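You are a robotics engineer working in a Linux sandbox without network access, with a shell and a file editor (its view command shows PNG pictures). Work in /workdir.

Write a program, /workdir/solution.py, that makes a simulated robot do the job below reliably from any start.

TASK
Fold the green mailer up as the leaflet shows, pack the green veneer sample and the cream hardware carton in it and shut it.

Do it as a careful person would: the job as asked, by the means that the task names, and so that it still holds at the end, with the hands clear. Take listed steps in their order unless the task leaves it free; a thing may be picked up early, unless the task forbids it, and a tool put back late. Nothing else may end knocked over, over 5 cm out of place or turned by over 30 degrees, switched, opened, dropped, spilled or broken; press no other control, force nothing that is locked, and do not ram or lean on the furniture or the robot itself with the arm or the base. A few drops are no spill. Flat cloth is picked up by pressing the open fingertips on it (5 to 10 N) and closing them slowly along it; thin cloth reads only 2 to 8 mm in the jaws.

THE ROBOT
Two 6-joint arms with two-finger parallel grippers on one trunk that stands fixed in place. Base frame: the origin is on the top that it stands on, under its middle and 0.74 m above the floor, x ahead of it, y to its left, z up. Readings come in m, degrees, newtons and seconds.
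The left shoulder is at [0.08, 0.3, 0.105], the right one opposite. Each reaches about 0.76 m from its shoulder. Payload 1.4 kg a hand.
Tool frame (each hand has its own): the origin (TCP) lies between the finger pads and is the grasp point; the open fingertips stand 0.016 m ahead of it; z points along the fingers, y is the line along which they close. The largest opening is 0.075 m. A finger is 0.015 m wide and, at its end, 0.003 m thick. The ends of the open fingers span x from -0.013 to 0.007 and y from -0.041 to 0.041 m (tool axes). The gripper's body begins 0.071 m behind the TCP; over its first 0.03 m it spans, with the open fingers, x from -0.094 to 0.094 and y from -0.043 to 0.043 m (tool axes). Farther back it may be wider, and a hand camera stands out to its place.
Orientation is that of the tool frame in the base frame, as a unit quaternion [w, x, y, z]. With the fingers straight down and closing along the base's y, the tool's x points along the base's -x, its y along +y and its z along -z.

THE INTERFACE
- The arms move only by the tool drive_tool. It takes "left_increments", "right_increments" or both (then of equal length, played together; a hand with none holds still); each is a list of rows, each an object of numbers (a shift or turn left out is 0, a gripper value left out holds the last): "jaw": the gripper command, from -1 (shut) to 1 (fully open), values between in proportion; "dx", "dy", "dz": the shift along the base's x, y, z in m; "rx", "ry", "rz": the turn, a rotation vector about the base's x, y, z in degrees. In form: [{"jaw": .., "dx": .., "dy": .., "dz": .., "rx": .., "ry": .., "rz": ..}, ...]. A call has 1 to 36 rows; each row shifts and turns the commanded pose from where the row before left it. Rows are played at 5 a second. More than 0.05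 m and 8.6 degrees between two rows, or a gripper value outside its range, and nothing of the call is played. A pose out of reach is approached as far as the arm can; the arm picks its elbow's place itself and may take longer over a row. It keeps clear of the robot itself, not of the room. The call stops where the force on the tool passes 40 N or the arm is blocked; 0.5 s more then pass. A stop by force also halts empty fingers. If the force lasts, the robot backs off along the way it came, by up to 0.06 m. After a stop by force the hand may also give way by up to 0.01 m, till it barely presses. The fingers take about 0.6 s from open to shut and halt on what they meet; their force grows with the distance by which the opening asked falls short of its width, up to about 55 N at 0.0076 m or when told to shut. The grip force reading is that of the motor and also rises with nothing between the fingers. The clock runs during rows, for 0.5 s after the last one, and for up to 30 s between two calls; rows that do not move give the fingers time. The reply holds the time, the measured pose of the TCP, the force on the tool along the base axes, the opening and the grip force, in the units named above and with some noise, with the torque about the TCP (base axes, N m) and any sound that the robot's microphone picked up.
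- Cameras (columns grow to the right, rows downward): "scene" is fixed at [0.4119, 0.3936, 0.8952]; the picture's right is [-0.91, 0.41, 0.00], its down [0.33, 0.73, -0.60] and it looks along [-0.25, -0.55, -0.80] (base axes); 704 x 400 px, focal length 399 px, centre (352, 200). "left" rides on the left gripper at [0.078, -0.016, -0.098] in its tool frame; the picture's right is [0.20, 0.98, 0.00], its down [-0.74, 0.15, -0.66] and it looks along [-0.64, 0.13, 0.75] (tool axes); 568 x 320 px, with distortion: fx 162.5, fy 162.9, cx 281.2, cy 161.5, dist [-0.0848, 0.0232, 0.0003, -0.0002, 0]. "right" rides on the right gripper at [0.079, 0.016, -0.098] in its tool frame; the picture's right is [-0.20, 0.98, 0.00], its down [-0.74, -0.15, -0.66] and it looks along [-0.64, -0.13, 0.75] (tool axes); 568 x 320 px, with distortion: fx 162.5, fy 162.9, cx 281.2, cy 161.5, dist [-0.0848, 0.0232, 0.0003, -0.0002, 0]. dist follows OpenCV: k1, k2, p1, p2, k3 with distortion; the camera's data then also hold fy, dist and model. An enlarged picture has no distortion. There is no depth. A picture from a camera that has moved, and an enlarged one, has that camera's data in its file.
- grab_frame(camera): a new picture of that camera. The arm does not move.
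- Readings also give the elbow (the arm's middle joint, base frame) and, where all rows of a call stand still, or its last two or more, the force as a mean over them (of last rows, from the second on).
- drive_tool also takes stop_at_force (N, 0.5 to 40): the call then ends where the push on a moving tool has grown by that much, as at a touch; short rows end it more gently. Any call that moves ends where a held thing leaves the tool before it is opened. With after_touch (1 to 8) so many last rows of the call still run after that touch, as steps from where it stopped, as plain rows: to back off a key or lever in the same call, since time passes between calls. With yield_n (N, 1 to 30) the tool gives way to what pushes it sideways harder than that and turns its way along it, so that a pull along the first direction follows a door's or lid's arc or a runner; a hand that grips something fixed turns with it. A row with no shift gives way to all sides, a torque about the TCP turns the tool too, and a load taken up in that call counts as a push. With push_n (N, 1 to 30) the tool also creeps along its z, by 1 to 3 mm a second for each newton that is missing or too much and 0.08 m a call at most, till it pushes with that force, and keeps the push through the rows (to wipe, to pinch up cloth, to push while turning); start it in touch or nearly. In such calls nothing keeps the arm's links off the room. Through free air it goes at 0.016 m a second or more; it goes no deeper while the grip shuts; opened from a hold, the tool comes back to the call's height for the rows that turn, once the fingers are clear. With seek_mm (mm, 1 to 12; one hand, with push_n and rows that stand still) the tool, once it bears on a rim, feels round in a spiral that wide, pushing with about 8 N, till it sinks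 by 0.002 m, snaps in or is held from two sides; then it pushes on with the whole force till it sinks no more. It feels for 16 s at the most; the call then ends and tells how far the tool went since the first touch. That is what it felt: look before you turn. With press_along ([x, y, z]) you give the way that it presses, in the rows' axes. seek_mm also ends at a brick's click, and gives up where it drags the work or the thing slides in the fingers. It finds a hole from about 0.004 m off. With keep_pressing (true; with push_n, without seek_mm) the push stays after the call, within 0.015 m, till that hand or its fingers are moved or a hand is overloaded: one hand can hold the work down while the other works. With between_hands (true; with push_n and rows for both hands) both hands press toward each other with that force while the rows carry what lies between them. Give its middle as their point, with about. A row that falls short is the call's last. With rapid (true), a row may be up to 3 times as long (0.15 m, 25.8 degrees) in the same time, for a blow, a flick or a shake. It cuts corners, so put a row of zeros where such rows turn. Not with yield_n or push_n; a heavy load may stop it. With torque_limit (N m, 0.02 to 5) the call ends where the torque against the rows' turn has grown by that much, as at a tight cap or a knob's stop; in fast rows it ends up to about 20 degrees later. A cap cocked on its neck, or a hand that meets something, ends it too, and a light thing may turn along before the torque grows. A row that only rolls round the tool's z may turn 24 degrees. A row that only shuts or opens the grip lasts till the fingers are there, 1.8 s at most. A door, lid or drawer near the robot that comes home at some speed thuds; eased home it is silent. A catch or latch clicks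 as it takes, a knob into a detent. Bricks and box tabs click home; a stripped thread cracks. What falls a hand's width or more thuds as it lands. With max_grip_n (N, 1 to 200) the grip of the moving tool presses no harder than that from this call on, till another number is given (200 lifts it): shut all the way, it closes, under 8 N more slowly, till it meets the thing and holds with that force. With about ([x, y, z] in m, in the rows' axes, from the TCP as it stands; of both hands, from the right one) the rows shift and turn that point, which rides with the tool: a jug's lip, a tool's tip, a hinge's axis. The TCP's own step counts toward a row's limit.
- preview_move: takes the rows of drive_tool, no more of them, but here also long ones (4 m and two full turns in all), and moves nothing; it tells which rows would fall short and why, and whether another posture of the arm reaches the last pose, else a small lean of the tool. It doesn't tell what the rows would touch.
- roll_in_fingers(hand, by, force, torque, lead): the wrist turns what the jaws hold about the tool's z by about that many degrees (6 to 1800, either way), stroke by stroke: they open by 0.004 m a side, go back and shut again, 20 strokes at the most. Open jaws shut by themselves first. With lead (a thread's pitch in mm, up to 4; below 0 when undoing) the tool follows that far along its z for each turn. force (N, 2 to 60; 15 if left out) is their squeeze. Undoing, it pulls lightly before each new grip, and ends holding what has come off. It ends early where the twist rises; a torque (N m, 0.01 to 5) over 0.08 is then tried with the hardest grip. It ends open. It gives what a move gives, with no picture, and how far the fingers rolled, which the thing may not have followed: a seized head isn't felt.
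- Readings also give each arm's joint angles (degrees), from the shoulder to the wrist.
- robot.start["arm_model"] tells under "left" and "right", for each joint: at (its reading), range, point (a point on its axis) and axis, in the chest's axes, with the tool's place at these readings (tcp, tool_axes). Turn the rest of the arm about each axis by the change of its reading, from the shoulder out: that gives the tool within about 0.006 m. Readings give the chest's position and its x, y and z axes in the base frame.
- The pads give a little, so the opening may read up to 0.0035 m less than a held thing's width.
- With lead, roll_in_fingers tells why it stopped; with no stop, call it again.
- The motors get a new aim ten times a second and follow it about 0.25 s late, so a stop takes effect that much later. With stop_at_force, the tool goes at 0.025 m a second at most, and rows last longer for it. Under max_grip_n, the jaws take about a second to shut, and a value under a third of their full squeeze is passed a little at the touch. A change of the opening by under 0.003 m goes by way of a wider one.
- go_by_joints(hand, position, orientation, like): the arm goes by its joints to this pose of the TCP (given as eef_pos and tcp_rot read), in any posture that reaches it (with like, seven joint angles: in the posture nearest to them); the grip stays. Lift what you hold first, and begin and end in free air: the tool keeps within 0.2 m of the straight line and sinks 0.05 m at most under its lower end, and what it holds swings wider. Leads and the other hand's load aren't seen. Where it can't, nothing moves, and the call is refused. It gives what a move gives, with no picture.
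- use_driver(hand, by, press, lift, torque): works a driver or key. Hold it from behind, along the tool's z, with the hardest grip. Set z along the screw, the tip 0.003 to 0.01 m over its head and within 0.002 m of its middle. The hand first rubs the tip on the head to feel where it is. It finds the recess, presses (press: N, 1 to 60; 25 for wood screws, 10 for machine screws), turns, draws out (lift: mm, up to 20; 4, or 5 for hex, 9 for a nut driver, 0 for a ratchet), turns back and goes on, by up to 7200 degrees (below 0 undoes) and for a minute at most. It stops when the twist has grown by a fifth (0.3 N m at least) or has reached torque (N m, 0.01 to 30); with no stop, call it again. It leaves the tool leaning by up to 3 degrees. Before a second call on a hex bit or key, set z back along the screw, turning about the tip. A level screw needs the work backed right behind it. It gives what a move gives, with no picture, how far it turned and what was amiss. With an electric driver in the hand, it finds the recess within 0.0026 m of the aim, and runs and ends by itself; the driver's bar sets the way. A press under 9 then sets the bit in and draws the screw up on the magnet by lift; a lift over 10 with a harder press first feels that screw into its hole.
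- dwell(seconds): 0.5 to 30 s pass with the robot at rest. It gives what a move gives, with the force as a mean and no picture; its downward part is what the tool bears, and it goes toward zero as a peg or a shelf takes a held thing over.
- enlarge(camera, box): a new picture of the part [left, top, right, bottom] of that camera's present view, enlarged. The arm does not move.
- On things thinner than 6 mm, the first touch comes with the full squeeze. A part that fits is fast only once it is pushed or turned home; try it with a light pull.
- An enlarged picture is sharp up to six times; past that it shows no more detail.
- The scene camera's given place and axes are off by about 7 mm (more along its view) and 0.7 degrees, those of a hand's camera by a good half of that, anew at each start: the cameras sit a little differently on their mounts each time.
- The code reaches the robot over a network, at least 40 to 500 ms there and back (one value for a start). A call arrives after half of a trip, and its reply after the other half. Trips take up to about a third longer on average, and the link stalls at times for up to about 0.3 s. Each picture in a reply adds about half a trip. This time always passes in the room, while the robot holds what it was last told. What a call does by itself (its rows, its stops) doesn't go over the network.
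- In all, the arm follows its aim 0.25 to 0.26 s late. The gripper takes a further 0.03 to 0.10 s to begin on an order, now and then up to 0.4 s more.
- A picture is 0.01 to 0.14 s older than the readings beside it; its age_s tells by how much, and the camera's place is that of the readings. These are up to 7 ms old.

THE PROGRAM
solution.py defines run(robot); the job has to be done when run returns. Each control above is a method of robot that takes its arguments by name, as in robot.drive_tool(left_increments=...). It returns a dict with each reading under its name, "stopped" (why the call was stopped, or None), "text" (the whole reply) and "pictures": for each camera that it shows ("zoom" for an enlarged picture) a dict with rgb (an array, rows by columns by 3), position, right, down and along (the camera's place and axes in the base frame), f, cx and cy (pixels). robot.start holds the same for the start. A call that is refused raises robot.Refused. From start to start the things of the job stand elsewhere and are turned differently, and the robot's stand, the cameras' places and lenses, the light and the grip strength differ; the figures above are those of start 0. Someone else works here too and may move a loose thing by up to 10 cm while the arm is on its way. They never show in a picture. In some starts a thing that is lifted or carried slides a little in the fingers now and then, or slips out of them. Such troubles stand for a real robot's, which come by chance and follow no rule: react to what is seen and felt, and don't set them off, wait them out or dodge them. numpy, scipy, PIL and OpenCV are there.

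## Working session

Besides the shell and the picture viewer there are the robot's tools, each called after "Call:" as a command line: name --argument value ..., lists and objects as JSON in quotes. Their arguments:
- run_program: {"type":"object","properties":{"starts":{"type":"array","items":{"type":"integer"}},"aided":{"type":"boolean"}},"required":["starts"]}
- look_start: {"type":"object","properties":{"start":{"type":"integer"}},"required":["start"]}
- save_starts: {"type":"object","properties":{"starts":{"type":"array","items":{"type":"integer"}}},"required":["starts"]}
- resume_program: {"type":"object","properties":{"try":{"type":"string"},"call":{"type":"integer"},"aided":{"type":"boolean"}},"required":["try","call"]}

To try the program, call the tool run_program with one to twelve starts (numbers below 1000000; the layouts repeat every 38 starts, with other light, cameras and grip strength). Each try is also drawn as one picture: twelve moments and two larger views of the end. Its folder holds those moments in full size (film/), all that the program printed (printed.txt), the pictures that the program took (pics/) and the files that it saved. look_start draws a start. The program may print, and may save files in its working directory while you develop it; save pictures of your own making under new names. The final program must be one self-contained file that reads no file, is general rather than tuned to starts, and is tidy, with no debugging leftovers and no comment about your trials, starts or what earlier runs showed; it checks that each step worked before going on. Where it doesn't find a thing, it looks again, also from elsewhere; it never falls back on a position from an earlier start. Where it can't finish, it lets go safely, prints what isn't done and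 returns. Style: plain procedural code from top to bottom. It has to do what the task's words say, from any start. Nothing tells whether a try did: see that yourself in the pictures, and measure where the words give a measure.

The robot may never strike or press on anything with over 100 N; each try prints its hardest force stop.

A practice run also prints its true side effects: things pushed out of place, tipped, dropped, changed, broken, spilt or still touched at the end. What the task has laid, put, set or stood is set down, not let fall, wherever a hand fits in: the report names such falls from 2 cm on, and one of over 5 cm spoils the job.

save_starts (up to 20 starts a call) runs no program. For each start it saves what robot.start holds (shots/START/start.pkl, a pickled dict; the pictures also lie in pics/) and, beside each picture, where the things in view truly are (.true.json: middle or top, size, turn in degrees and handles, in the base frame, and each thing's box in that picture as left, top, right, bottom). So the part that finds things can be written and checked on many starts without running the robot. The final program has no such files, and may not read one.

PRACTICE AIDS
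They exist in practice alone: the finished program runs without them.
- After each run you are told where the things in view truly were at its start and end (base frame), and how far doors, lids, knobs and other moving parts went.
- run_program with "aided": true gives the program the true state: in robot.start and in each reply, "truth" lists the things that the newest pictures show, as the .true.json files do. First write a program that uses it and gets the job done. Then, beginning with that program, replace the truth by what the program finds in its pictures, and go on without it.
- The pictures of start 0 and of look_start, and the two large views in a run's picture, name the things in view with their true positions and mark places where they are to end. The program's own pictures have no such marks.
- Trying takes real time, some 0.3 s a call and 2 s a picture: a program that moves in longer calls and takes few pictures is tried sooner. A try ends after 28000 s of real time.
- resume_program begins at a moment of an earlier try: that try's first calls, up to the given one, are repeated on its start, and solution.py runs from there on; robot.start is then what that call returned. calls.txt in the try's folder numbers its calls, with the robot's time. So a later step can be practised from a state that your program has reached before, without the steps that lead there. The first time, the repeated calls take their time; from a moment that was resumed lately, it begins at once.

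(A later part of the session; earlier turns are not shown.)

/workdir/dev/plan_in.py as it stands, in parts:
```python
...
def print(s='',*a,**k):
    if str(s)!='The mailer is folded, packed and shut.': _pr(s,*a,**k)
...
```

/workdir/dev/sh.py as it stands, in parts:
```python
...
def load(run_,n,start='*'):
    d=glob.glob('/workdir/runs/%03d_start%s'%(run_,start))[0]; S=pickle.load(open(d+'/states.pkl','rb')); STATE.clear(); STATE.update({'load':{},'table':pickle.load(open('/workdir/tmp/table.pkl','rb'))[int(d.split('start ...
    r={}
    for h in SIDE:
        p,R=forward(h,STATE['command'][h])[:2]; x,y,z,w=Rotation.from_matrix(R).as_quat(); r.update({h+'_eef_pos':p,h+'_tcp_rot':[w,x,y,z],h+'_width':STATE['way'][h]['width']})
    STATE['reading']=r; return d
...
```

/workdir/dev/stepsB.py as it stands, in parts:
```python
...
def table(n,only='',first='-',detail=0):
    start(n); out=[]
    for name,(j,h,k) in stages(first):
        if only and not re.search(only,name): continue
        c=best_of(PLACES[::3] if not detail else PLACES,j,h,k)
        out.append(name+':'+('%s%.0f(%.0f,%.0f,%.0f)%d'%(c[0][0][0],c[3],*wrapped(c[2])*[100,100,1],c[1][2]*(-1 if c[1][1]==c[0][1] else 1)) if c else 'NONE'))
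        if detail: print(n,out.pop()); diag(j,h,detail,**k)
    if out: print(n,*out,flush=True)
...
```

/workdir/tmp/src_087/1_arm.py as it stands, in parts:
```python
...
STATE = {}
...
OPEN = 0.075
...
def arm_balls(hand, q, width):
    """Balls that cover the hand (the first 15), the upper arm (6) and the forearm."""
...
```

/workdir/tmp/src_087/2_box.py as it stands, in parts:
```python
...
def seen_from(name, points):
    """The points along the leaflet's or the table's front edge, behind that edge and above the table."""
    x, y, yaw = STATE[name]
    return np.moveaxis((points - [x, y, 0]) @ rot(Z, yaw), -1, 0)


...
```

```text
Raise flap: the front wall is not in the jaws.
Raise flap: the front wall is not in the jaws.

start 53: the program ran to its end; ended at 1464 s after 578 calls; force stops 0; side effects: none; picture: runs/089_start53/film.png
truly, at the start (base frame, m): green mailer middle [0.238, -0.322, 0.002], turned -41.0 degrees; green veneer sample middle [0.117, -0.025, 0.008], turned 31.0 degrees; cream hardware carton middle [0.532, -0.378, 0.009], turned 154.0 degrees; green mailer right back ear middle [0.385, -0.336, 0.002], turned to 0.0 degrees (shut 90.0, open 0.0); green mailer right lid wing middle [0.434, -0.263, 0.002], turned to 0.0 degrees (shut 90.0, open 0.0); green mailer back wall middle [0.295, -0.256, 0.002], turned to -0.0 degrees (shut 90.0, open 0.0); green mailer lid middle [0.35, -0.192, 0.002], turned to -0.0 degrees (shut 90.0, open 0.0); green mailer right outer wall middle [0.336, -0.407, 0.002], turned to -0.0 degrees (shut 90.0, open 0.0); green mailer right wall top middle [0.361, -0.429, 0.002], turned to 0.0 degrees (shut 90.0, open 0.0); green mailer right inner wall middle [0.387, -0.45, 0.002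], turned to 0.0 degrees (shut 90.0, open 0.0); green mailer tuck flap middle [0.404, -0.13, 0.002], turned to -0.0 degrees (shut 90.0, open 0.0); green mailer right front ear middle [0.273, -0.466, 0.002], turned to -0.0 degrees (shut 90.0, open 0.0); green mailer left lid wing middle [0.268, -0.12, 0.002], turned to 0.0 degrees (shut 90.0, open 0.0); green mailer left back ear middle [0.203, -0.179, 0.002], turned to 0.0 degrees (shut 90.0, open 0.0); green mailer front wall middle [0.181, -0.388, 0.002], turned to 0.0 degrees (shut 90.0, open 0.0); green mailer left outer wall middle [0.14, -0.238, 0.002], turned to -0.0 degrees (shut 90.0, open 0.0)
truly, at the end (base frame, m): green mailer middle [0.19, -0.068, 0.002], turned -76.0 degrees; green veneer sample middle [0.19, -0.068, 0.011], turned 105.0 degrees; green mailer inside top [0.194, -0.067, 0.003], turned -76.0 degrees; cream hardware carton middle [0.19, -0.064, 0.028], turned -75.0 degrees; green mailer left wall top middle [0.166, 0.025, 0.063], turned to 87.3 degrees (shut 90.0, open 0.0); green mailer left back ear middle [0.197, 0.032, 0.031], turned to 89.5 degrees (shut 90.0, open 0.0); green mailer right wall top middle [0.214, -0.16, 0.063], turned to 88.1 degrees (shut 90.0, open 0.0); green mailer left outer wall middle [0.166, 0.028, 0.032], turned to 89.6 degrees (shut 90.0, open 0.0); green mailer left lid wing middle [0.17, 0.016, 0.038], turned to 91.9 degrees (shut 90.0, open 0.0); green mailer left inner wall middle [0.167, 0.021, 0.033], turned to 92.0 degrees (shut 90.0, open 0.0); green mailer right outer wall middle [0.215, -0.163, 0.032], turned to 89.6 degrees (shut 90.0, open 0.0); green mailer right inner wall middle [0.213, -0.156, 0.033], turned to 91.2 degrees (shut 90.0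, open 0.0); green mailer left front ear middle [0.136, 0.017, 0.031], turned to 89.5 degrees (shut 90.0, open 0.0); green mailer right lid wing middle [0.213, -0.151, 0.038], turned to 92.2 degrees (shut 90.0, open 0.0); green mailer right back ear middle [0.244, -0.152, 0.031], turned to 89.5 degrees (shut 90.0, open 0.0); green mailer back wall middle [0.245, -0.054, 0.032], turned to 90.2 degrees (shut 90.0, open 0.0)
truly, parts that move: green mailer right back ear turns from 90 (shut) to 0 (open) degrees: 0 at the start, 0 to 94 on the way, 89.5 at the end; green mailer right lid wing turns from 90 (shut) to 0 (open) degrees: 0 at the start, 0 to 172 on the way, 92.2 at the end; green mailer back wall turns from 90 (shut) to 0 (open) degrees: -0 at the start, -0.1 to 91.3 on the way, 90.2 at the end; green mailer lid turns from 90 (shut) to 0 (open) degrees: -0 at the start, -3.3 to 92.2 on the way, 92.2 at the end; green mailer right outer wall turns from 90 (shut) to 0 (open) degrees: -0 at the start, -0 to 91.4 on the way, 89.6 at the end; green mailer right wall top turns from 90 (shut) to 0 (open) degrees: 0 at the start, -0.1 to 98.2 on the way, 88.1 at the end; green mailer right inner wall turns from 90 (shut) to 0 (open) degrees: 0 at the start, 0 to 108.3 on the way, 91.2 at the end; green mailer tuck flap turns from 90 (shut) to 0 (open) degrees: -0 at the start, -1 to 120.1 on the way, 87.3 at the end
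The mailer is folded, packed and shut.

start 63: the program ran to its end; ended at 1449 s after 614 calls; force stops 0; side effects: none; picture: runs/089_start63/film.png
truly, at the start (base frame, m): green mailer middle [0.24, 0.27, 0.002], turned -146.0 degrees; green veneer sample middle [0.583, 0.35, 0.008], turned -120.0 degrees; green mailer inside top [0.242, 0.266, 0.003], turned -146.0 degrees; cream hardware carton middle [0.071, -0.1, 0.009], turned 74.0 degrees; green mailer left front ear middle [0.292, 0.407, 0.002], turned to -0.0 degrees (shut 90.0, open 0.0); leaflet middle [0.47, -0.04, 0.133], turned -135.0 degrees; green mailer front wall middle [0.192, 0.342, 0.002], turned to 0.0 degrees (shut 90.0, open 0.0); green mailer left wall top middle [0.376, 0.36, 0.002], turned to -0.0 degrees (shut 90.0, open 0.0); green mailer left outer wall middle [0.347, 0.341, 0.002], turned to -0.0 degrees (shut 90.0, open 0.0); green mailer left inner wall middle [0.403, 0.378, 0.002], turned to -0.0 degrees (shut 90.0, open 0.0); green mailer tuck flap middle [0.38, 0.058, 0.002], turned to -0.0 degrees (shut 90.0, open 0.0); green mailer right lid wing middle [0.244, 0.065, 0.002], turned to 0.0 degrees (shut 90.0, open 0.0); green mailer left back ear middle [0.387, 0.264, 0.002], turned to 0.0 degrees (shut 90.0, open 0.0); green mailer lid middle [0.335, 0.126, 0.002], turned to 0.0 degrees (shut 90.0, open 0.0); green mailer right back ear middle [0.187, 0.132, 0.002], turned to -0.0 degrees (shut 90.0, open 0.0); green mailer right outer wall middle [0.132, 0.198, 0.002], turned to -0.0 degrees (shut 90.0, open 0.0)
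truly, at the end (base frame, m): green mailer left wall top middle [0.231, 0.13, 0.063], turned to 84.4 degrees (shut 90.0, open 0.0); green mailer left outer wall middle [0.232, 0.133, 0.032], turned to 89.6 degrees (shut 90.0, open 0.0); green mailer left inner wall middle [0.229, 0.126, 0.033], turned to 94.9 degrees (shut 90.0, open 0.0); green mailer left lid wing middle [0.227, 0.121, 0.038], turned to 92.3 degrees (shut 90.0, open 0.0); green mailer right wall top middle [0.146, -0.041, 0.063], turned to 83.6 degrees (shut 90.0, open 0.0); green mailer right outer wall middle [0.145, -0.044, 0.032], turned to 89.6 degrees (shut 90.0, open 0.0); green mailer right inner wall middle [0.148, -0.038, 0.033], turned to 95.7 degrees (shut 90.0, open 0.0); leaflet middle [0.47, -0.04, 0.133], turned -135.0 degrees; green mailer front wall middle [0.137, 0.07, 0.032], turned to 89.1 degrees (shut 90.0, open 0.0); green mailer back wall middle [0.239, 0.02, 0.032], turned to 91.2 degrees (shut 90.0, open 0.0); green mailer tuck flap middle [0.14, 0.068, 0.031], turned to 88.3 degrees (shut 90.0, open 0.0); green mailer lid middle [0.189, 0.044, 0.06], turned to 91.3 degrees (shut 90.0, open 0.0)
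truly, parts that move: green mailer left front ear turns from 90 (shut) to 0 (open) degrees: -0 at the start, -0.1 to 101.3 on the way, 89.5 at the end; green mailer front wall turns from 90 (shut) to 0 (open) degrees: 0 at the start, 0 to 91.2 on the way, 89.1 at the end; green mailer left wall top turns from 90 (shut) to 0 (open) degrees: -0 at the start, -0.8 to 98.2 on the way, 84.4 at the end; green mailer left outer wall turns from 90 (shut) to 0 (open) degrees: -0 at the start, -0 to 91.4 on the way, 89.6 at the end; green mailer left inner wall turns from 90 (shut) to 0 (open) degrees: -0 at the start, -0.7 to 107.8 on the way, 94.9 at the end; green mailer tuck flap turns from 90 (shut) to 0 (open) degrees: -0 at the start, -1.4 to 118.5 on the way, 88.3 at the end; green mailer right lid wing turns from 90 (shut) to 0 (open) degrees: 0 at the start, -2 to 172 on the way, 92 at the end; green mailer left back ear turns from 90 (shut) to 0 (open) degrees: 0 at the start, 0 to 94.7 on the way, 89.5 at the end
The mailer is folded, packed and shut.

start 65: the program ran to its end; ended at 1413 s after 585 calls; force stops 0; side effects: none; picture: runs/089_start65/film.png
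truly, at the start (base frame, m): green mailer middle [0.234, -0.292, 0.002], turned -37.0 degrees; green veneer sample middle [0.132, 0.125, 0.008], turned -51.0 degrees; green mailer inside top [0.236, -0.289, 0.003], turned -37.0 degrees; cream hardware carton middle [0.58, -0.474, 0.009], turned -55.0 degrees; green mailer right front ear middle [0.277, -0.433, 0.002], turned to -0.0 degrees (shut 90.0, open 0.0); green mailer front wall middle [0.181, -0.361, 0.002], turned to 0.0 degrees (shut 90.0, open 0.0); green mailer right wall top middle [0.363, -0.391, 0.002], turned to 0.0 degrees (shut 90.0, open 0.0); green mailer right inner wall middle [0.39, -0.411, 0.002], turned to 0.0 degrees (shut 90.0, open 0.0); green mailer right outer wall middle [0.336, -0.37, 0.002], turned to -0.0 degrees (shut 90.0, open 0.0); leaflet middle [0.508, -0.013, 0.133], turned -42.0 degrees; green mailer left lid wing middle [0.251, -0.088, 0.002], turned to 0.0 degrees (shut 90.0, open 0.0); green mailer tuck flap middle [0.387, -0.09, 0.002], turned to -0.0 degrees (shut 90.0, open 0.0); green mailer left front ear middle [0.086, -0.288, 0.002], turned to -0.0 degrees (shut 90.0, open 0.0); green mailer right back ear middle [0.381, -0.297, 0.002], turned to 0.0 degrees (shut 90.0, open 0.0); green mailer lid middle [0.338, -0.155, 0.002], turned to -0.0 degrees (shut 90.0, open 0.0); green mailer left back ear middle [0.19, -0.152, 0.002], turned to 0.0 degrees (shut 90.0, open 0.0)
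truly, at the end (base frame, m): green mailer middle [0.207, -0.068, 0.002], turned -77.0 degrees; green veneer sample middle [0.206, -0.068, 0.011], turned 102.0 degrees; cream hardware carton middle [0.209, -0.066, 0.028], turned 103.0 degrees; green mailer right wall top middle [0.228, -0.16, 0.063], turned to 86.1 degrees (shut 90.0, open 0.0); green mailer right outer wall middle [0.229, -0.164, 0.032], turned to 89.6 degrees (shut 90.0, open 0.0); green mailer right inner wall middle [0.228, -0.157, 0.033], turned to 93.2 degrees (shut 90.0, open 0.0); green mailer right lid wing middle [0.227, -0.151, 0.038], turned to 92.1 degrees (shut 90.0, open 0.0); green mailer left wall top middle [0.185, 0.025, 0.063], turned to 83.0 degrees (shut 90.0, open 0.0); green mailer left outer wall middle [0.184, 0.028, 0.032], turned to 89.6 degrees (shut 90.0, open 0.0); green mailer left inner wall middle [0.186, 0.021, 0.033], turned to 96.2 degrees (shut 90.0, open 0.0); green mailer left lid wing middle [0.188, 0.016, 0.038], turned to 92.5 degrees (shut 90.0, open 0.0); green mailer lid middle [0.207, -0.068, 0.06], turned to 91.2 degrees (shut 90.0, open 0.0); green mailer front wall middle [0.151, -0.081, 0.032], turned to 89.1 degrees (shut 90.0, open 0.0); green mailer tuck flap middle [0.154, -0.08, 0.031], turned to 88.3 degrees (shut 90.0, open 0.0); green mailer back wall middle [0.261, -0.055, 0.032], turned to 91.2 degrees (shut 90.0, open 0.0)
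truly, parts that move: green mailer right front ear turns from 90 (shut) to 0 (open) degrees: -0 at the start, -0.1 to 120 on the way, 89.5 at the end; green mailer front wall turns from 90 (shut) to 0 (open) degrees: 0 at the start, 0 to 91.2 on the way, 89.1 at the end; green mailer right wall top turns from 90 (shut) to 0 (open) degrees: 0 at the start, -0.1 to 98.3 on the way, 86.1 at the end; green mailer right inner wall turns from 90 (shut) to 0 (open) degrees: 0 at the start, -0.1 to 101.3 on the way, 93.2 at the end; green mailer right outer wall turns from 90 (shut) to 0 (open) degrees: -0 at the start, -0 to 93 on the way, 89.6 at the end; green mailer left lid wing turns from 90 (shut) to 0 (open) degrees: 0 at the start, -2.1 to 172 on the way, 92.5 at the end; green mailer tuck flap turns from 90 (shut) to 0 (open) degrees: -0 at the start, -1.4 to 117.6 on the way, 88.3 at the end; green mailer left front ear turns from 90 (shut) to 0 (open) degrees: -0 at the start, -5.1 to 89.8 on the way, 89.5 at the end
Put aside: the load has slipped out of the jaws.
Put in: the veneer sample is not in the jaws.
The mailer is folded, packed and shut.

start 75: the program ran to its end; ended at 11 s after 13 calls; force stops 0; side effects: none; picture: runs/089_start75/film.png
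truly, at the start (base frame, m): green mailer middle [0.236, -0.37, 0.002], turned -35.0 degrees; green veneer sample middle [0.214, -0.043, 0.008], turned 22.0 degrees; green mailer inside top [0.238, -0.367, 0.003], turned -35.0 degrees; cream hardware carton middle [0.568, -0.326, 0.009], turned -171.0 degrees; green mailer right front ear middle [0.284, -0.509, 0.002], turned to -0.0 degrees (shut 90.0, open 0.0); green mailer front wall middle [0.186, -0.441, 0.002], turned to 0.0 degrees (shut 90.0, open 0.0); green mailer right outer wall middle [0.341, -0.445, 0.002], turned to -0.0 degrees (shut 90.0, open 0.0); green mailer right wall top middle [0.369, -0.464, 0.002], turned to 0.0 degrees (shut 90.0, open 0.0); green mailer right inner wall middle [0.396, -0.483, 0.002], turned to 0.0 degrees (shut 90.0, open 0.0); green mailer left front ear middle [0.089, -0.37, 0.002], turned to -0.0 degrees (shut 90.0, open 0.0); green mailer right back ear middle [0.383, -0.369, 0.002], turned to 0.0 degrees (shut 90.0, open 0.0); green mailer left outer wall middle [0.131, -0.295, 0.002], turned to -0.0 degrees (shut 90.0, open 0.0); green mailer back wall middle [0.286, -0.299, 0.002], turned to -0.0 degrees (shut 90.0, open 0.0); green mailer left wall top middle [0.103, -0.276, 0.002], turned to 0.0 degrees (shut 90.0, open 0.0); green mailer left inner wall middle [0.076, -0.256, 0.002], turned to 0.0 degrees (shut 90.0, open 0.0); leaflet middle [0.566, -0.071, 0.133], turned -43.0 degrees
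truly, at the end (base frame, m): green mailer middle [0.236, -0.37, 0.002], turned -35.0 degrees; green veneer sample middle [0.214, -0.043, 0.008], turned 22.0 degrees; green mailer inside top [0.238, -0.367, 0.003], turned -35.0 degrees; cream hardware carton middle [0.568, -0.326, 0.009], turned -171.0 degrees; green mailer right front ear middle [0.284, -0.509, 0.002], turned to -0.0 degrees (shut 90.0, open 0.0); green mailer front wall middle [0.186, -0.441, 0.002], turned to 0.0 degrees (shut 90.0, open 0.0); green mailer right outer wall middle [0.341, -0.445, 0.002], turned to -0.0 degrees (shut 90.0, open 0.0); green mailer right wall top middle [0.369, -0.464, 0.002], turned to 0.0 degrees (shut 90.0, open 0.0); green mailer right inner wall middle [0.396, -0.483, 0.002], turned to 0.0 degrees (shut 90.0, open 0.0); green mailer left front ear middle [0.089, -0.37, 0.002], turned to -0.0 degrees (shut 90.0, open 0.0); green mailer right back ear middle [0.383, -0.369, 0.002], turned to 0.0 degrees (shut 90.0, open 0.0); green mailer left outer wall middle [0.131, -0.295, 0.002], turned to -0.0 degrees (shut 90.0, open 0.0); green mailer back wall middle [0.286, -0.299, 0.002], turned to -0.0 degrees (shut 90.0, open 0.0); green mailer left wall top middle [0.103, -0.276, 0.002], turned to 0.0 degrees (shut 90.0, open 0.0); green mailer left inner wall middle [0.076, -0.256, 0.002], turned to 0.0 degrees (shut 90.0, open 0.0); green mailer left back ear middle [0.188, -0.231, 0.002], turned to 0.0 degrees (shut 90.0, open 0.0)
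truly, parts that move: green mailer right front ear turns from 90 (shut) to 0 (open) degrees: -0 at the start, -0 to -0 on the way, -0 at the end; green mailer front wall turns from 90 (shut) to 0 (open) degrees: 0 at the start, 0 to 0 on the way, 0 at the end; green mailer right outer wall turns from 90 (shut) to 0 (open) degrees: -0 at the start, -0 to -0 on the way, -0 at the end; green mailer right wall top turns from 90 (shut) to 0 (open) degrees: 0 at the start, 0 to 0 on the way, 0 at the end; green mailer right inner wall turns from 90 (shut) to 0 (open) degrees: 0 at the start, 0 to 0 on the way, 0 at the end; green mailer left front ear turns from 90 (shut) to 0 (open) degrees: -0 at the start, -0 to -0 on the way, -0 at the end; green mailer right back ear turns from 90 (shut) to 0 (open) degrees: 0 at the start, 0 to 0 on the way, 0 at the end; green mailer left outer wall turns from 90 (shut) to 0 (open) degrees: -0 at the start, -0 to -0 on the way, -0 at the end
Stopped because a move was cut short: the mailer is not folded up or packed or shut.

start 20: the program ran to its end; ended at 1356 s after 538 calls; force stops 1, the hardest at 40 N; side effects: none; picture: runs/089_start20/film.png
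truly, at the start (base frame, m): green mailer middle [0.249, -0.15, 0.002], turned 82.0 degrees; green veneer sample middle [0.2, -0.476, 0.008], turned -27.0 degrees; green mailer inside top [0.245, -0.15, 0.003], turned 82.0 degrees; cream hardware carton middle [0.003, 0.111, 0.009], turned 27.0 degrees; green mailer right inner wall middle [0.275, 0.044, 0.002], turned to 0.0 degrees (shut 90.0, open 0.0); green mailer left inner wall middle [0.222, -0.345, 0.002], turned to 0.0 degrees (shut 90.0, open 0.0); green mailer right wall top middle [0.27, 0.011, 0.002], turned to 0.0 degrees (shut 90.0, open 0.0); green mailer left wall top middle [0.227, -0.312, 0.002], turned to 0.0 degrees (shut 90.0, open 0.0); green mailer right front ear middle [0.35, -0.043, 0.002], turned to -0.0 degrees (shut 90.0, open 0.0); green mailer right outer wall middle [0.266, -0.022, 0.002], turned to -0.0 degrees (shut 90.0, open 0.0); green mailer left outer wall middle [0.231, -0.278, 0.002], turned to -0.0 degrees (shut 90.0, open 0.0); green mailer left front ear middle [0.317, -0.281, 0.002], turned to -0.0 degrees (shut 90.0, open 0.0); green mailer left back ear middle [0.148, -0.258, 0.002], turned to 0.0 degrees (shut 90.0, open 0.0); green mailer right back ear middle [0.18, -0.02, 0.002], turned to 0.0 degrees (shut 90.0, open 0.0); green mailer left lid wing middle [0.062, -0.236, 0.002], turned to 0.0 degrees (shut 90.0, open 0.0)
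truly, at the end (base frame, m): green mailer middle [0.256, 0.023, 0.002], turned -107.0 degrees; green mailer inside top [0.26, 0.021, 0.003], turned -107.0 degrees; green mailer left wall top middle [0.284, 0.114, 0.062], turned to 93.0 degrees (shut 90.0, open 0.0); green mailer left outer wall middle [0.285, 0.117, 0.032], turned to 89.6 degrees (shut 90.0, open 0.0); green mailer left inner wall middle [0.283, 0.11, 0.032], turned to 86.4 degrees (shut 90.0, open 0.0); green mailer left lid wing middle [0.282, 0.105, 0.038], turned to 92.1 degrees (shut 90.0, open 0.0); green mailer right wall top middle [0.228, -0.068, 0.062], turned to 92.2 degrees (shut 90.0, open 0.0); green mailer right outer wall middle [0.227, -0.072, 0.032], turned to 89.6 degrees (shut 90.0, open 0.0); green mailer right inner wall middle [0.229, -0.065, 0.032], turned to 87.1 degrees (shut 90.0, open 0.0); green mailer right lid wing middle [0.231, -0.06, 0.038], turned to 92.1 degrees (shut 90.0, open 0.0); green mailer front wall middle [0.201, 0.039, 0.032], turned to 89.3 degrees (shut 90.0, open 0.0); green mailer tuck flap middle [0.204, 0.038, 0.031], turned to 88.2 degrees (shut 90.0, open 0.0); green mailer lid middle [0.256, 0.022, 0.06], turned to 91.4 degrees (shut 90.0, open 0.0)
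truly, parts that move: green mailer right inner wall turns from 90 (shut) to 0 (open) degrees: 0 at the start, -0.1 to 109 on the way, 87.1 at the end; green mailer left inner wall turns from 90 (shut) to 0 (open) degrees: 0 at the start, -0.1 to 101.9 on the way, 86.4 at the end; green mailer right wall top turns from 90 (shut) to 0 (open) degrees: 0 at the start, -0.1 to 93.7 on the way, 92.2 at the end; green mailer left wall top turns from 90 (shut) to 0 (open) degrees: 0 at the start, -0.1 to 98.2 on the way, 93 at the end; green mailer right front ear turns from 90 (shut) to 0 (open) degrees: -0 at the start, -1.2 to 89.7 on the way, 89.5 at the end; green mailer right outer wall turns from 90 (shut) to 0 (open) degrees: -0 at the start, -0 to 90.2 on the way, 89.6 at the end; green mailer left outer wall turns from 90 (shut) to 0 (open) degrees: -0 at the start, -0 to 90.8 on the way, 89.6 at the end; green mailer left front ear turns from 90 (shut) to 0 (open) degrees: -0 at the start, -0.2 to 93.3 on the way, 89.5 at the end
Raise front wall: a move was cut short.
The mailer is folded, packed and shut.

start 21: the program ran to its end; ended at 1186 s after 469 calls; force stops 0; side effects: none; picture: runs/089_start21/film.png
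truly, at the start (base frame, m): green mailer middle [0.234, 0.199, 0.002], turned 106.0 degrees; green veneer sample middle [0.158, -0.056, 0.008], turned -103.0 degrees; green mailer inside top [0.231, 0.198, 0.003], turned 106.0 degrees; cream hardware carton middle [0.043, 0.47, 0.009], turned -25.0 degrees; green mailer front wall middle [0.318, 0.224, 0.002], turned to 0.0 degrees (shut 90.0, open 0.0); green mailer right front ear middle [0.283, 0.338, 0.002], turned to -0.0 degrees (shut 90.0, open 0.0); green mailer left front ear middle [0.351, 0.108, 0.002], turned to -0.0 degrees (shut 90.0, open 0.0); green mailer right outer wall middle [0.198, 0.323, 0.002], turned to -0.0 degrees (shut 90.0, open 0.0); green mailer right wall top middle [0.188, 0.355, 0.002], turned to 0.0 degrees (shut 90.0, open 0.0); green mailer right inner wall middle [0.179, 0.387, 0.002], turned to 0.0 degrees (shut 90.0, open 0.0); green mailer left outer wall middle [0.271, 0.075, 0.002], turned to -0.0 degrees (shut 90.0, open 0.0); green mailer back wall middle [0.151, 0.174, 0.002], turned to -0.0 degrees (shut 90.0, open 0.0); green mailer right back ear middle [0.118, 0.29, 0.002], turned to 0.0 degrees (shut 90.0, open 0.0); green mailer left wall top middle [0.281, 0.043, 0.002], turned to 0.0 degrees (shut 90.0, open 0.0); green mailer left inner wall middle [0.29, 0.011, 0.002], turned to 0.0 degrees (shut 90.0, open 0.0); green mailer left back ear middle [0.186, 0.06, 0.002], turned to 0.0 degrees (shut 90.0, open 0.0)
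truly, at the end (base frame, m): green mailer right wall top middle [0.223, -0.129, 0.062], turned to 92.9 degrees (shut 90.0, open 0.0); green mailer right outer wall middle [0.223, -0.133, 0.032], turned to 89.6 degrees (shut 90.0, open 0.0); green mailer right inner wall middle [0.223, -0.125, 0.032], turned to 86.4 degrees (shut 90.0, open 0.0); green mailer right lid wing middle [0.223, -0.12, 0.038], turned to 92.1 degrees (shut 90.0, open 0.0); green mailer lid middle [0.221, -0.034, 0.06], turned to 91.3 degrees (shut 90.0, open 0.0); green mailer back wall middle [0.277, -0.033, 0.032], turned to 91.1 degrees (shut 90.0, open 0.0); green mailer front wall middle [0.164, -0.035, 0.032], turned to 89.2 degrees (shut 90.0, open 0.0); green mailer tuck flap middle [0.167, -0.035, 0.031], turned to 88.3 degrees (shut 90.0, open 0.0); green mailer left wall top middle [0.219, 0.061, 0.062], turned to 92.6 degrees (shut 90.0, open 0.0); green mailer left outer wall middle [0.219, 0.064, 0.032], turned to 89.6 degrees (shut 90.0, open 0.0); green mailer left inner wall middle [0.219, 0.057, 0.032], turned to 86.7 degrees (shut 90.0, open 0.0); green mailer left lid wing middle [0.22, 0.052, 0.038], turned to 91.4 degrees (shut 90.0, open 0.0); leaflet middle [-0.162, 0.25, 0.133], turned 91.0 degrees
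truly, parts that move: green mailer front wall turns from 90 (shut) to 0 (open) degrees: 0 at the start, 0 to 91.2 on the way, 89.2 at the end; green mailer right front ear turns from 90 (shut) to 0 (open) degrees: -0 at the start, -0 to 92.3 on the way, 89.5 at the end; green mailer left front ear turns from 90 (shut) to 0 (open) degrees: -0 at the start, -0.5 to 89.5 on the way, 89.5 at the end; green mailer right outer wall turns from 90 (shut) to 0 (open) degrees: -0 at the start, -0 to 90.7 on the way, 89.6 at the end; green mailer right wall top turns from 90 (shut) to 0 (open) degrees: 0 at the start, -0.1 to 98.5 on the way, 92.9 at the end; green mailer right inner wall turns from 90 (shut) to 0 (open) degrees: 0 at the start, -0.1 to 108.6 on the way, 86.4 at the end; green mailer left outer wall turns from 90 (shut) to 0 (open) degrees: -0 at the start, -0 to 89.8 on the way, 89.6 at the end; green mailer back wall turns from 90 (shut) to 0 (open) degrees: -0 at the start, -0.1 to 91.3 on the way, 91.1 at the end
Put in: the veneer sample is not in the jaws.
The mailer is folded, packed and shut.

start 24: the program ran to its end; ended at 1173 s after 480 calls; force stops 0; side effects: none; picture: runs/089_start24/film.png
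truly, at the start (base frame, m): green mailer middle [0.169, -0.11, 0.002], turned 57.0 degrees; green veneer sample middle [0.207, -0.512, 0.008], turned -55.0 degrees; green mailer inside top [0.166, -0.108, 0.003], turned 57.0 degrees; cream hardware carton middle [0.017, 0.154, 0.009], turned 14.0 degrees; green mailer front wall middle [0.241, -0.158, 0.002], turned to 0.0 degrees (shut 90.0, open 0.0); green mailer left front ear middle [0.175, -0.257, 0.002], turned to -0.0 degrees (shut 90.0, open 0.0); green mailer right front ear middle [0.307, -0.057, 0.002], turned to -0.0 degrees (shut 90.0, open 0.0); green mailer right inner wall middle [0.277, 0.054, 0.002], turned to 0.0 degrees (shut 90.0, open 0.0); green mailer right wall top middle [0.259, 0.026, 0.002], turned to 0.0 degrees (shut 90.0, open 0.0); green mailer left outer wall middle [0.098, -0.218, 0.002], turned to -0.0 degrees (shut 90.0, open 0.0); green mailer left wall top middle [0.079, -0.246, 0.002], turned to 0.0 degrees (shut 90.0, open 0.0); green mailer right outer wall middle [0.24, -0.002, 0.002], turned to -0.0 degrees (shut 90.0, open 0.0); green mailer left inner wall middle [0.061, -0.274, 0.002], turned to 0.0 degrees (shut 90.0, open 0.0); green mailer right back ear middle [0.163, 0.037, 0.002], turned to 0.0 degrees (shut 90.0, open 0.0); green mailer right lid wing middle [0.085, 0.077, 0.002], turned to 0.0 degrees (shut 90.0, open 0.0); green mailer back wall middle [0.096, -0.062, 0.002], turned to -0.0 degrees (shut 90.0, open 0.0)
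truly, at the end (base frame, m): green mailer middle [0.256, 0.009, 0.002], turned -93.0 degrees; green veneer sample middle [0.254, 0.007, 0.011], turned 86.0 degrees; green mailer left wall top middle [0.261, 0.104, 0.062], turned to 93.7 degrees (shut 90.0, open 0.0); green mailer left outer wall middle [0.261, 0.108, 0.032], turned to 89.6 degrees (shut 90.0, open 0.0); green mailer left inner wall middle [0.261, 0.101, 0.032], turned to 85.6 degrees (shut 90.0, open 0.0); green mailer left lid wing middle [0.262, 0.095, 0.038], turned to 93.7 degrees (shut 90.0, open 0.0); green mailer left back ear middle [0.292, 0.103, 0.03], turned to 89.5 degrees (shut 90.0, open 0.0); green mailer right wall top middle [0.25, -0.086, 0.063], turned to 87.8 degrees (shut 90.0, open 0.0); green mailer right outer wall middle [0.25, -0.089, 0.032], turned to 89.6 degrees (shut 90.0, open 0.0); green mailer right inner wall middle [0.251, -0.082, 0.033], turned to 91.5 degrees (shut 90.0, open 0.0); green mailer right lid wing middle [0.252, -0.077, 0.038], turned to 92.1 degrees (shut 90.0, open 0.0); green mailer lid middle [0.256, 0.009, 0.06], turned to 91.5 degrees (shut 90.0, open 0.0)
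truly, parts that move: green mailer front wall turns from 90 (shut) to 0 (open) degrees: 0 at the start, 0 to 91.2 on the way, 89.4 at the end; green mailer left front ear turns from 90 (shut) to 0 (open) degrees: -0 at the start, -0.1 to 106.9 on the way, 89.5 at the end; green mailer right front ear turns from 90 (shut) to 0 (open) degrees: -0 at the start, -1.6 to 89.5 on the way, 89.5 at the end; green mailer right inner wall turns from 90 (shut) to 0 (open) degrees: 0 at the start, -0.1 to 108.6 on the way, 91.5 at the end; green mailer right wall top turns from 90 (shut) to 0 (open) degrees: 0 at the start, -0.1 to 88.5 on the way, 87.8 at the end; green mailer left outer wall turns from 90 (shut) to 0 (open) degrees: -0 at the start, -0 to 92.8 on the way, 89.6 at the end; green mailer left wall top turns from 90 (shut) to 0 (open) degrees: 0 at the start, 0 to 98 on the way, 93.7 at the end; green mailer right outer wall turns from 90 (shut) to 0 (open) degrees: -0 at the start, -0 to 89.9 on the way, 89.6 at the end
The mailer is folded, packed and shut.
```

```bash
cd /workdir
for s in 3 44 75; do ./lt 89 $s 0-20 | cut -c1-420; done; cat > tmp/q.py <<'E'
exec(open('dev/sh.py').read())
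for s in (3,44,75):
    d=load(89,3,s); S=pickle.load(open(d+'/states.pkl','rb'))
    for n in (2,3,4,5,6,7):
        t=pickle.loads(S[n])[0]; print(s,n,t.get('leaflet'),t.get('table'),t['rest'].get('left'),np.round(t['command']['left']))
E
python3 tmp/q.py
```

```text
! 3 the left forearm leant on something, up to 28 N | stopped in row 5 (left hand): the arm was blocked; TROUBLE#5 a move was cut short do_job>find_mailer>rest>travel>play; state; .9 le579 l[-1 0 0]F[-1 0 -1]w75; all last):; File "solution.py", line 2346, in run; else: _run(Spy(robot)); File "solution.py", line 2260, in run; rest(hand); File "solution.py", line 1378, in rest; if abs(STATE['command'][hand] - STATE['re
! 3 the left forearm leant on something, up to 18 N | stopped in row 3 (left hand): the arm was blocked; TROUBLE#5 a move was cut short do_job>find_mailer>rest>travel>play; state; ! 11 the left forearm leant on something, up to 14 N | stopped in row 2 (left hand): the arm was blocked; END#13 t12 real17 F0 B-0 L0 T-0 o+-0 t+0 i+0 fe+-0 be+0 w+0 o--0 t-0 i-0 fe--0 be-0 w-0; cpu2 go_by 10:8 drive 2:3 enlar 1:1
! 3 the left forearm leant on something, up to 19 N | stopped in row 3 (left hand): the arm was blocked; TROUBLE#5 a move was cut short do_job>find_mailer>rest>travel>play; state; ! 11 the left forearm leant on something, up to 32 N | stopped in row 3 (left hand): the arm was blocked (forearm on something outside); END#13 t11 real18 F0 B-0 L0 T0 o+-0 t+0 i+0 fe+-0 be+0 w+0 o--0 t-0 i-0 fe--0 be-0 w-0; cpu1 go_by 10:1
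3 2 [  0.415  -0.048 -50.4  ] [  0.069  -0.377 -47.325] [-40 -30 105  75  90   0] [11.  5. 95. 82. 90. 11.]
3 3 [  0.415  -0.048 -50.4  ] [  0.069  -0.377 -47.325] [-40 -30 105  75  90   0] [ -0.  -8. 102.  80.  85.   9.]
3 4 [  0.415  -0.048 -50.4  ] [  0.069  -0.377 -47.325] [-40 -30 105  75  90   0] [ -0.  -8. 102.  80.  85.   9.]
3 5 [  0.415  -0.048 -50.4  ] [  0.069  -0.377 -47.325] [-40 -30 105  75  90   0] [ -0.  -8. 102.  80.  85.   9.]
3 6 [  0.415  -0.048 -50.4  ] [  0.069  -0.377 -47.325] [-40 -30 105  75  90   0] [ -0.  -8. 102.  80.  85.   8.]
3 7 [  0.415  -0.048 -50.4  ] [  0.069  -0.377 -47.325] [-40 -30 105  75  90   0] [ -0.  -8. 102.  80.  85.   8.]
44 2 [  0.493  -0.114 -47.7  ] [  0.068  -0.34  -61.15 ] [-40 -30 105  75  90   0] [11.  5. 97. 80. 90. 11.]
44 3 [  0.493  -0.114 -47.7  ] [  0.068  -0.34  -61.15 ] [-40 -30 105  75  90   0] [  5.  -2. 100.  81.  89.   9.]
44 4 [  0.493  -0.114 -47.7  ] [  0.068  -0.34  -61.15 ] [-40 -30 105  75  90   0] [  5.  -2. 100.  81.  89.   9.]
44 5 [  0.493  -0.114 -47.7  ] [  0.068  -0.34  -61.15 ] [-40 -30 105  75  90   0] [  5.  -2. 100.  81.  89.   9.]
44 6 [  0.493  -0.114 -47.7  ] [  0.068  -0.34  -61.15 ] [-40 -30 105  75  90   0] [  5.  -2. 100.  80.  89.   9.]
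44 7 [  0.493  -0.114 -47.7  ] [  0.068  -0.34  -61.15 ] [-40 -30 105  75  90   0] [  5.  -2. 100.  80.  89.   9.]
75 2 [  0.516  -0.119 -40.8  ] [  0.159  -0.404 -51.125] [-40 -30 105  75  90   0] [11.  5. 97. 80. 90. 11.]
75 3 [  0.516  -0.119 -40.8  ] [  0.159  -0.404 -51.125] [-40 -30 105  75  90   0] [ 4. -3. 99. 80. 87.  9.]
75 4 [  0.516  -0.119 -40.8  ] [  0.159  -0.404 -51.125] [-40 -30 105  75  90   0] [ 4. -3. 99. 80. 87.  9.]
75 5 [  0.516  -0.119 -40.8  ] [  0.159  -0.404 -51.125] [-40 -30 105  75  90   0] [ 4. -3. 99. 80. 87.  9.]
75 6 [  0.516  -0.119 -40.8  ] [  0.159  -0.404 -51.125] [-40 -30 105  75  90   0] [ 4. -2. 99. 81. 87.  9.]
75 7 [  0.516  -0.119 -40.8  ] [  0.159  -0.404 -51.125] [-40 -30 105  75  90   0] [ 4. -2. 99. 81. 87.  9.]
```

```bash
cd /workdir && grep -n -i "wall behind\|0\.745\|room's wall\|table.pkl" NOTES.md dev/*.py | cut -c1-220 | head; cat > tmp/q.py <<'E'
exec(open('dev/sh.py').read())
TB=pickle.load(open('tmp/table.pkl','rb'))
def wg(q,h='left'):
    B=arm_balls(h,np.array(q,float),OPEN); g=.745-seen_from('table',B[:,:3])[1]-B[:,3]; return '%d(b%d)'%(1000*g.min(),g.argmin())
for s in (3,44,75):
    load(89,2,s); q0=STATE['command']['left']; load(89,3,s); q=STATE['command']['left']; r=STATE['rest']['left']
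    print(s,wg(q0),wg(q),wg(r),end=' | '); STATE['table']=TB[s%38]; print(TB[s%38],wg(q0),wg(q),wg(r))
for s in (12,53,65,45,63):
    h='right' if s==63 else 'left'
    load(89,2,s); print(s,STATE['table'],np.round(STATE['command'][h]),wg(STATE['command'][h],h),STATE['rest'][h],end=' | '); load(89,60,s); print(STATE['table'],TB[s%38],STATE['rest'][h],wg(STATE['rest'][h],h))
E
python3 tmp/q.py
```

```text
dev/plan_in.py:9:    STATE['table']=pickle.load(open('/workdir/tmp/table.pkl','rb'))[N]
dev/sh.py:60:    d=glob.glob('/workdir/runs/%03d_start%s'%(run_,start))[0]; S=pickle.load(open(d+'/states.pkl','rb')); STATE.clear(); STATE.update({'load':{},'table':pickle.load(open('/workdir/tmp/table.pkl','rb'))[int(d
3 37(b26) 23(b26) 42(b3) | [  0.069  -0.377 -47.35 ] 37(b26) 23(b26) 43(b3)
44 125(b26) 124(b26) 191(b7) | [  0.14  -0.45 -45.  ] 27(b26) 13(b26) 20(b3)
75 106(b26) 95(b26) 131(b7) | [  0.17  -0.48 -45.  ] 27(b26) 11(b26) 20(b3)
12 [  0.071  -0.371 -44.325] [ 11.   4. 100.  77.  90.  11.] 31(b26) [-10 -30 105  75  90   0] | [  0.074  -0.381 -44.325] [  0.071  -0.371 -44.325] [-10 -30 105  75  90   0] 33(b3)
53 [  0.103  -0.432 -45.25 ] [11.  5. 98. 78. 90. 11.] 14(b26) [ 15 -30 105  75  90   0] | [  0.121  -0.45  -44.15 ] [  0.078  -0.409 -45.6  ] [ 15 -30 105  75  90   0] 83(b3)
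65 [  0.102  -0.408 -43.725] [ 11.   4. 100.  77.  90.  11.] 25(b26) [-10 -30  85  75  90   0] | [  0.128  -0.431 -44.55 ] [  0.119  -0.433 -44.175] [-10 -30 105  75  90   0] 39(b3)
45 [  0.113  -0.409 -44.7  ] [ 11.   4. 101.  76.  90.  11.] 35(b26) [-25 -30  85  75  90   0] | [  0.107  -0.433 -44.9  ] [  0.087  -0.437 -45.15 ] [-25 -30  85  75  90   0] 23(b3)Traceback (most recent call last):
  File "/workdir/tmp/q.py", line 10, in <module>
    load(89,2,s); print(s,STATE['table'],np.round(STATE['command'][h]),wg(STATE['command'][h],h),STATE['rest'][h],end=' | '); load(89,60,s); print(STATE['table'],TB[s%38],STATE['rest'][h],wg(STATE['rest'][h],h))
                                                                                                 ~~~~~~~~~~~~~^^^
KeyError: 'right'
```

View /workdir/runs/089_start44/pics/000_scene.png

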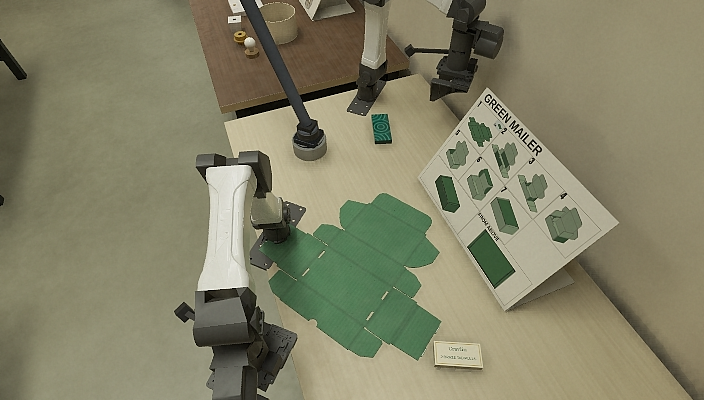

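```bash
cd /workdir && ./lt 89 12 | cut -c1-900; ./lt 89 12 395-452 | cut -c1-1500; echo; ./lt 89 16 25-130 | sed -E 's/! [0-9]+ stopped in row [0-9]+ \(right hand\): the arm was blocked; /B/g' | cut -c1-1600; echo; ./lt 89 45 | cut -c1-900
```

```text
12: E#39 THERE IS NO PLACE WHERE BOTH HANDS REAC drag17(-12,-2) E#57 THE LOAD HAS SLIPPED OUT OF THE JAWS #71rafrwa #80rafrwa #89rafrwa #95rafrwa E#101 THERE IS NO PLACE WHERE BOTH HANDS REA #129rabawa E#129 THERE IS NO PLACE WHERE BOTH HANDS REA #143ovbawa #171foeaf- #191foeab- #208foeaf+ #226foeab+ #237raflo- #261raflo+ E#286 THERE IS NO PLACE WHERE BOTH HANDS REA #286rofiwao+ ! 327 heard: click, click #332stw- #345rosewao- ! 364 heard: click, click #368sewao- #389sewao+ #410puin E#435 THE VENEER SAMPLE IS NOT IN THE JAWS E#444 THE LEFT HAND FINDS NO PLACE TO LOOK F END#452 t1111 real1735
.396 ta640 l[1 0 1]F[0 1 0]w2; .397 br667 l[0 -3 1]F[0 -1 0]w2; l#400 r 0.83 M26,-11,-90 e0,2,-1; .401 se933 l[-1 -4 -2]F[-1 -1 12]w2; ! 403 stopped in row 11 (right hand): the held thing left the tool; .407 se934 r[1 0 -1]F[0 -1 -1]w30 t+=85 i+=94; l#410 r 0.81 M27,-11,-89 e2,2,0; >#410 put_in; plan l13(24,-10,0) -1 125; .412 br667 l[0 1 1]F[0 0 1]w2; l#415 r 0.86 M26,-9,-13 e0,2,-1; .416 re630 l[0 2 -4]F[1 -1 0]w40; l#420 r 0.89 M26,-10,-13 e0,3,-1; .422 ta640 r[-1 -1 0]F[-1 0 0]w2; .423 br667 r[1 -1 0]F[0 0 -1]w2; l#426 l 0.82 M24,-11,-1 e2,2,0; .427 re630 r[-1 -1 -2]F[1 0 -1]w40; l#430 l 0.86 M24,-11,-1 e2,4,0; loc#433 v [18 39 134] e [5 3 -0]; .435 mo075 l[0 0 0]F[0 1 0]w0; TROUBLE#435 the veneer sample is not in the jaws move_item; state; .439 le579 l[-2 -1 -2]F[-1 1 -1]w20; l#444 r 0.87 M24,-11,-1 e1,1,0; TROUBLE#444 the left hand finds no place to look from lies_in_mailer>go_to_best; state; .448 le579 l[-1 1 0]F[-2 0 0]w40; END#452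 t1111 real1735 F89 B84 L-1 T1 o+90 t+85 i+94 fe+90 be+90 w+0 o-90 t-83 i-97 fe-90 be-89 w--2; cpu163 go_by 24:21 drive 292:1359 grab_ 79:92 enlar 56:53 dwell 1:1

cal#32 l 10 off [-23 2.1 -0.5]; BBBBBBBBloc#61 v [1 -49 168] e [-0 -11 1]; loc#69 h [-1 17 102] e [-0 1 -1]; plan l13(24,-13,-66) 1 100; drag17(-6,0); .72 dr728 l[0 -3 -3]F[0 0 -1]w0; loc#76 h [-9 20 101] e [-1 3 0]; >#76 raise_front_wall; l#80 r 0.94 M22,-15,102 e-3,1,0; .83 ra766 r[-1 0 -1]F[0 0 -1]w75; l#86 r 0.94 M21,-15,102 e-1,1,0; >#86 raise_front_wall; drag3(0,2); .88 dr728 r[-1 2 -4]F[1 0 1]w0; l#91 r 0.92 M21,-16,102 e0,2,0; >#91 raise_front_wall; drag3(0,2); .93 dr728 r[-2 1 -4]F[1 0 0]w0; l#98 r 0.96 M21,-15,102 e1,-2,0; >#98 raise_front_wall; .101 ra766 r[0 1 -3]F[-1 1 0]w74 F=6; l#104 r 0.94 M20,-15,102 e4,3,0; >#104 raise_front_wall; .107 ra766 r[0 0 -1]F[0 2 0]w75; l#110 r 0.93 M20,-15,102 e-2,0,1; >#110 raise_front_wall; TROUBLE#110 no hand reaches the front wall raise_front_wall; state; l#118 r 0.91 M20,-15,102 e-1,-4,1; >#118 raise_front_wall; TROUBLE#118 no hand reaches the front wall raise_front_wall; state; l#126 r 0.91 M20,-15,102 e0,0,1; >#126 raise_front_wall; ! 128 stopped in row 15 (right hand): the force on the tool passed its limit at 40 N; TROUBLE#130 a move was cut short move_hands>play; state

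45: E#38 THERE IS NO PLACE WHERE BOTH HANDS REAC E#38 NO HAND CAN GRIP THE VENEER SAMPLE E#45 NO HAND CAN GRIP THE VENEER SAMPLE E#52 NO HAND CAN GRIP THE VENEER SAMPLE E#61 NO HAND CAN GRIP THE VENEER SAMPLE #74rafrwa drag3(12,-20) #79rafrwa drag3(2,-4) #84rafrwa drag3(2,-4) #89rafrwa #95rafrwa #101rafrwa E#107 THERE IS NO PLACE WHERE BOTH HANDS REA #135rabawa E#135 THERE IS NO PLACE WHERE BOTH HANDS REA #149ovbawa #190foeaf- #210foeab- #232foeaf+ #250foeab+ #261raflo+ drag3(-3,8) drag3(-3,8) drag3(-2,8) drag3(-2,8) drag3(-2,8) drag3(-1,8) ! 291 the right upper arm leant on something, up to 5 N drag3(-1,8) ! 297 the right upper arm leant on something, up to 8 N l#300 r 0.58 l#303 r 0.68 drag3(-1,8) l#309 l 0.66 l#312 l 0.47 drag3(-0,8) l#320 l 0.55 l#323 l 0.67 E#323 THE MAILER DOES NOT COME TO WHERE IT I #331raflo+ E#333 THE FRONT WALL IS NOT IN THE JAWS #342raflo+ E#344 THE FRONT WALL
```

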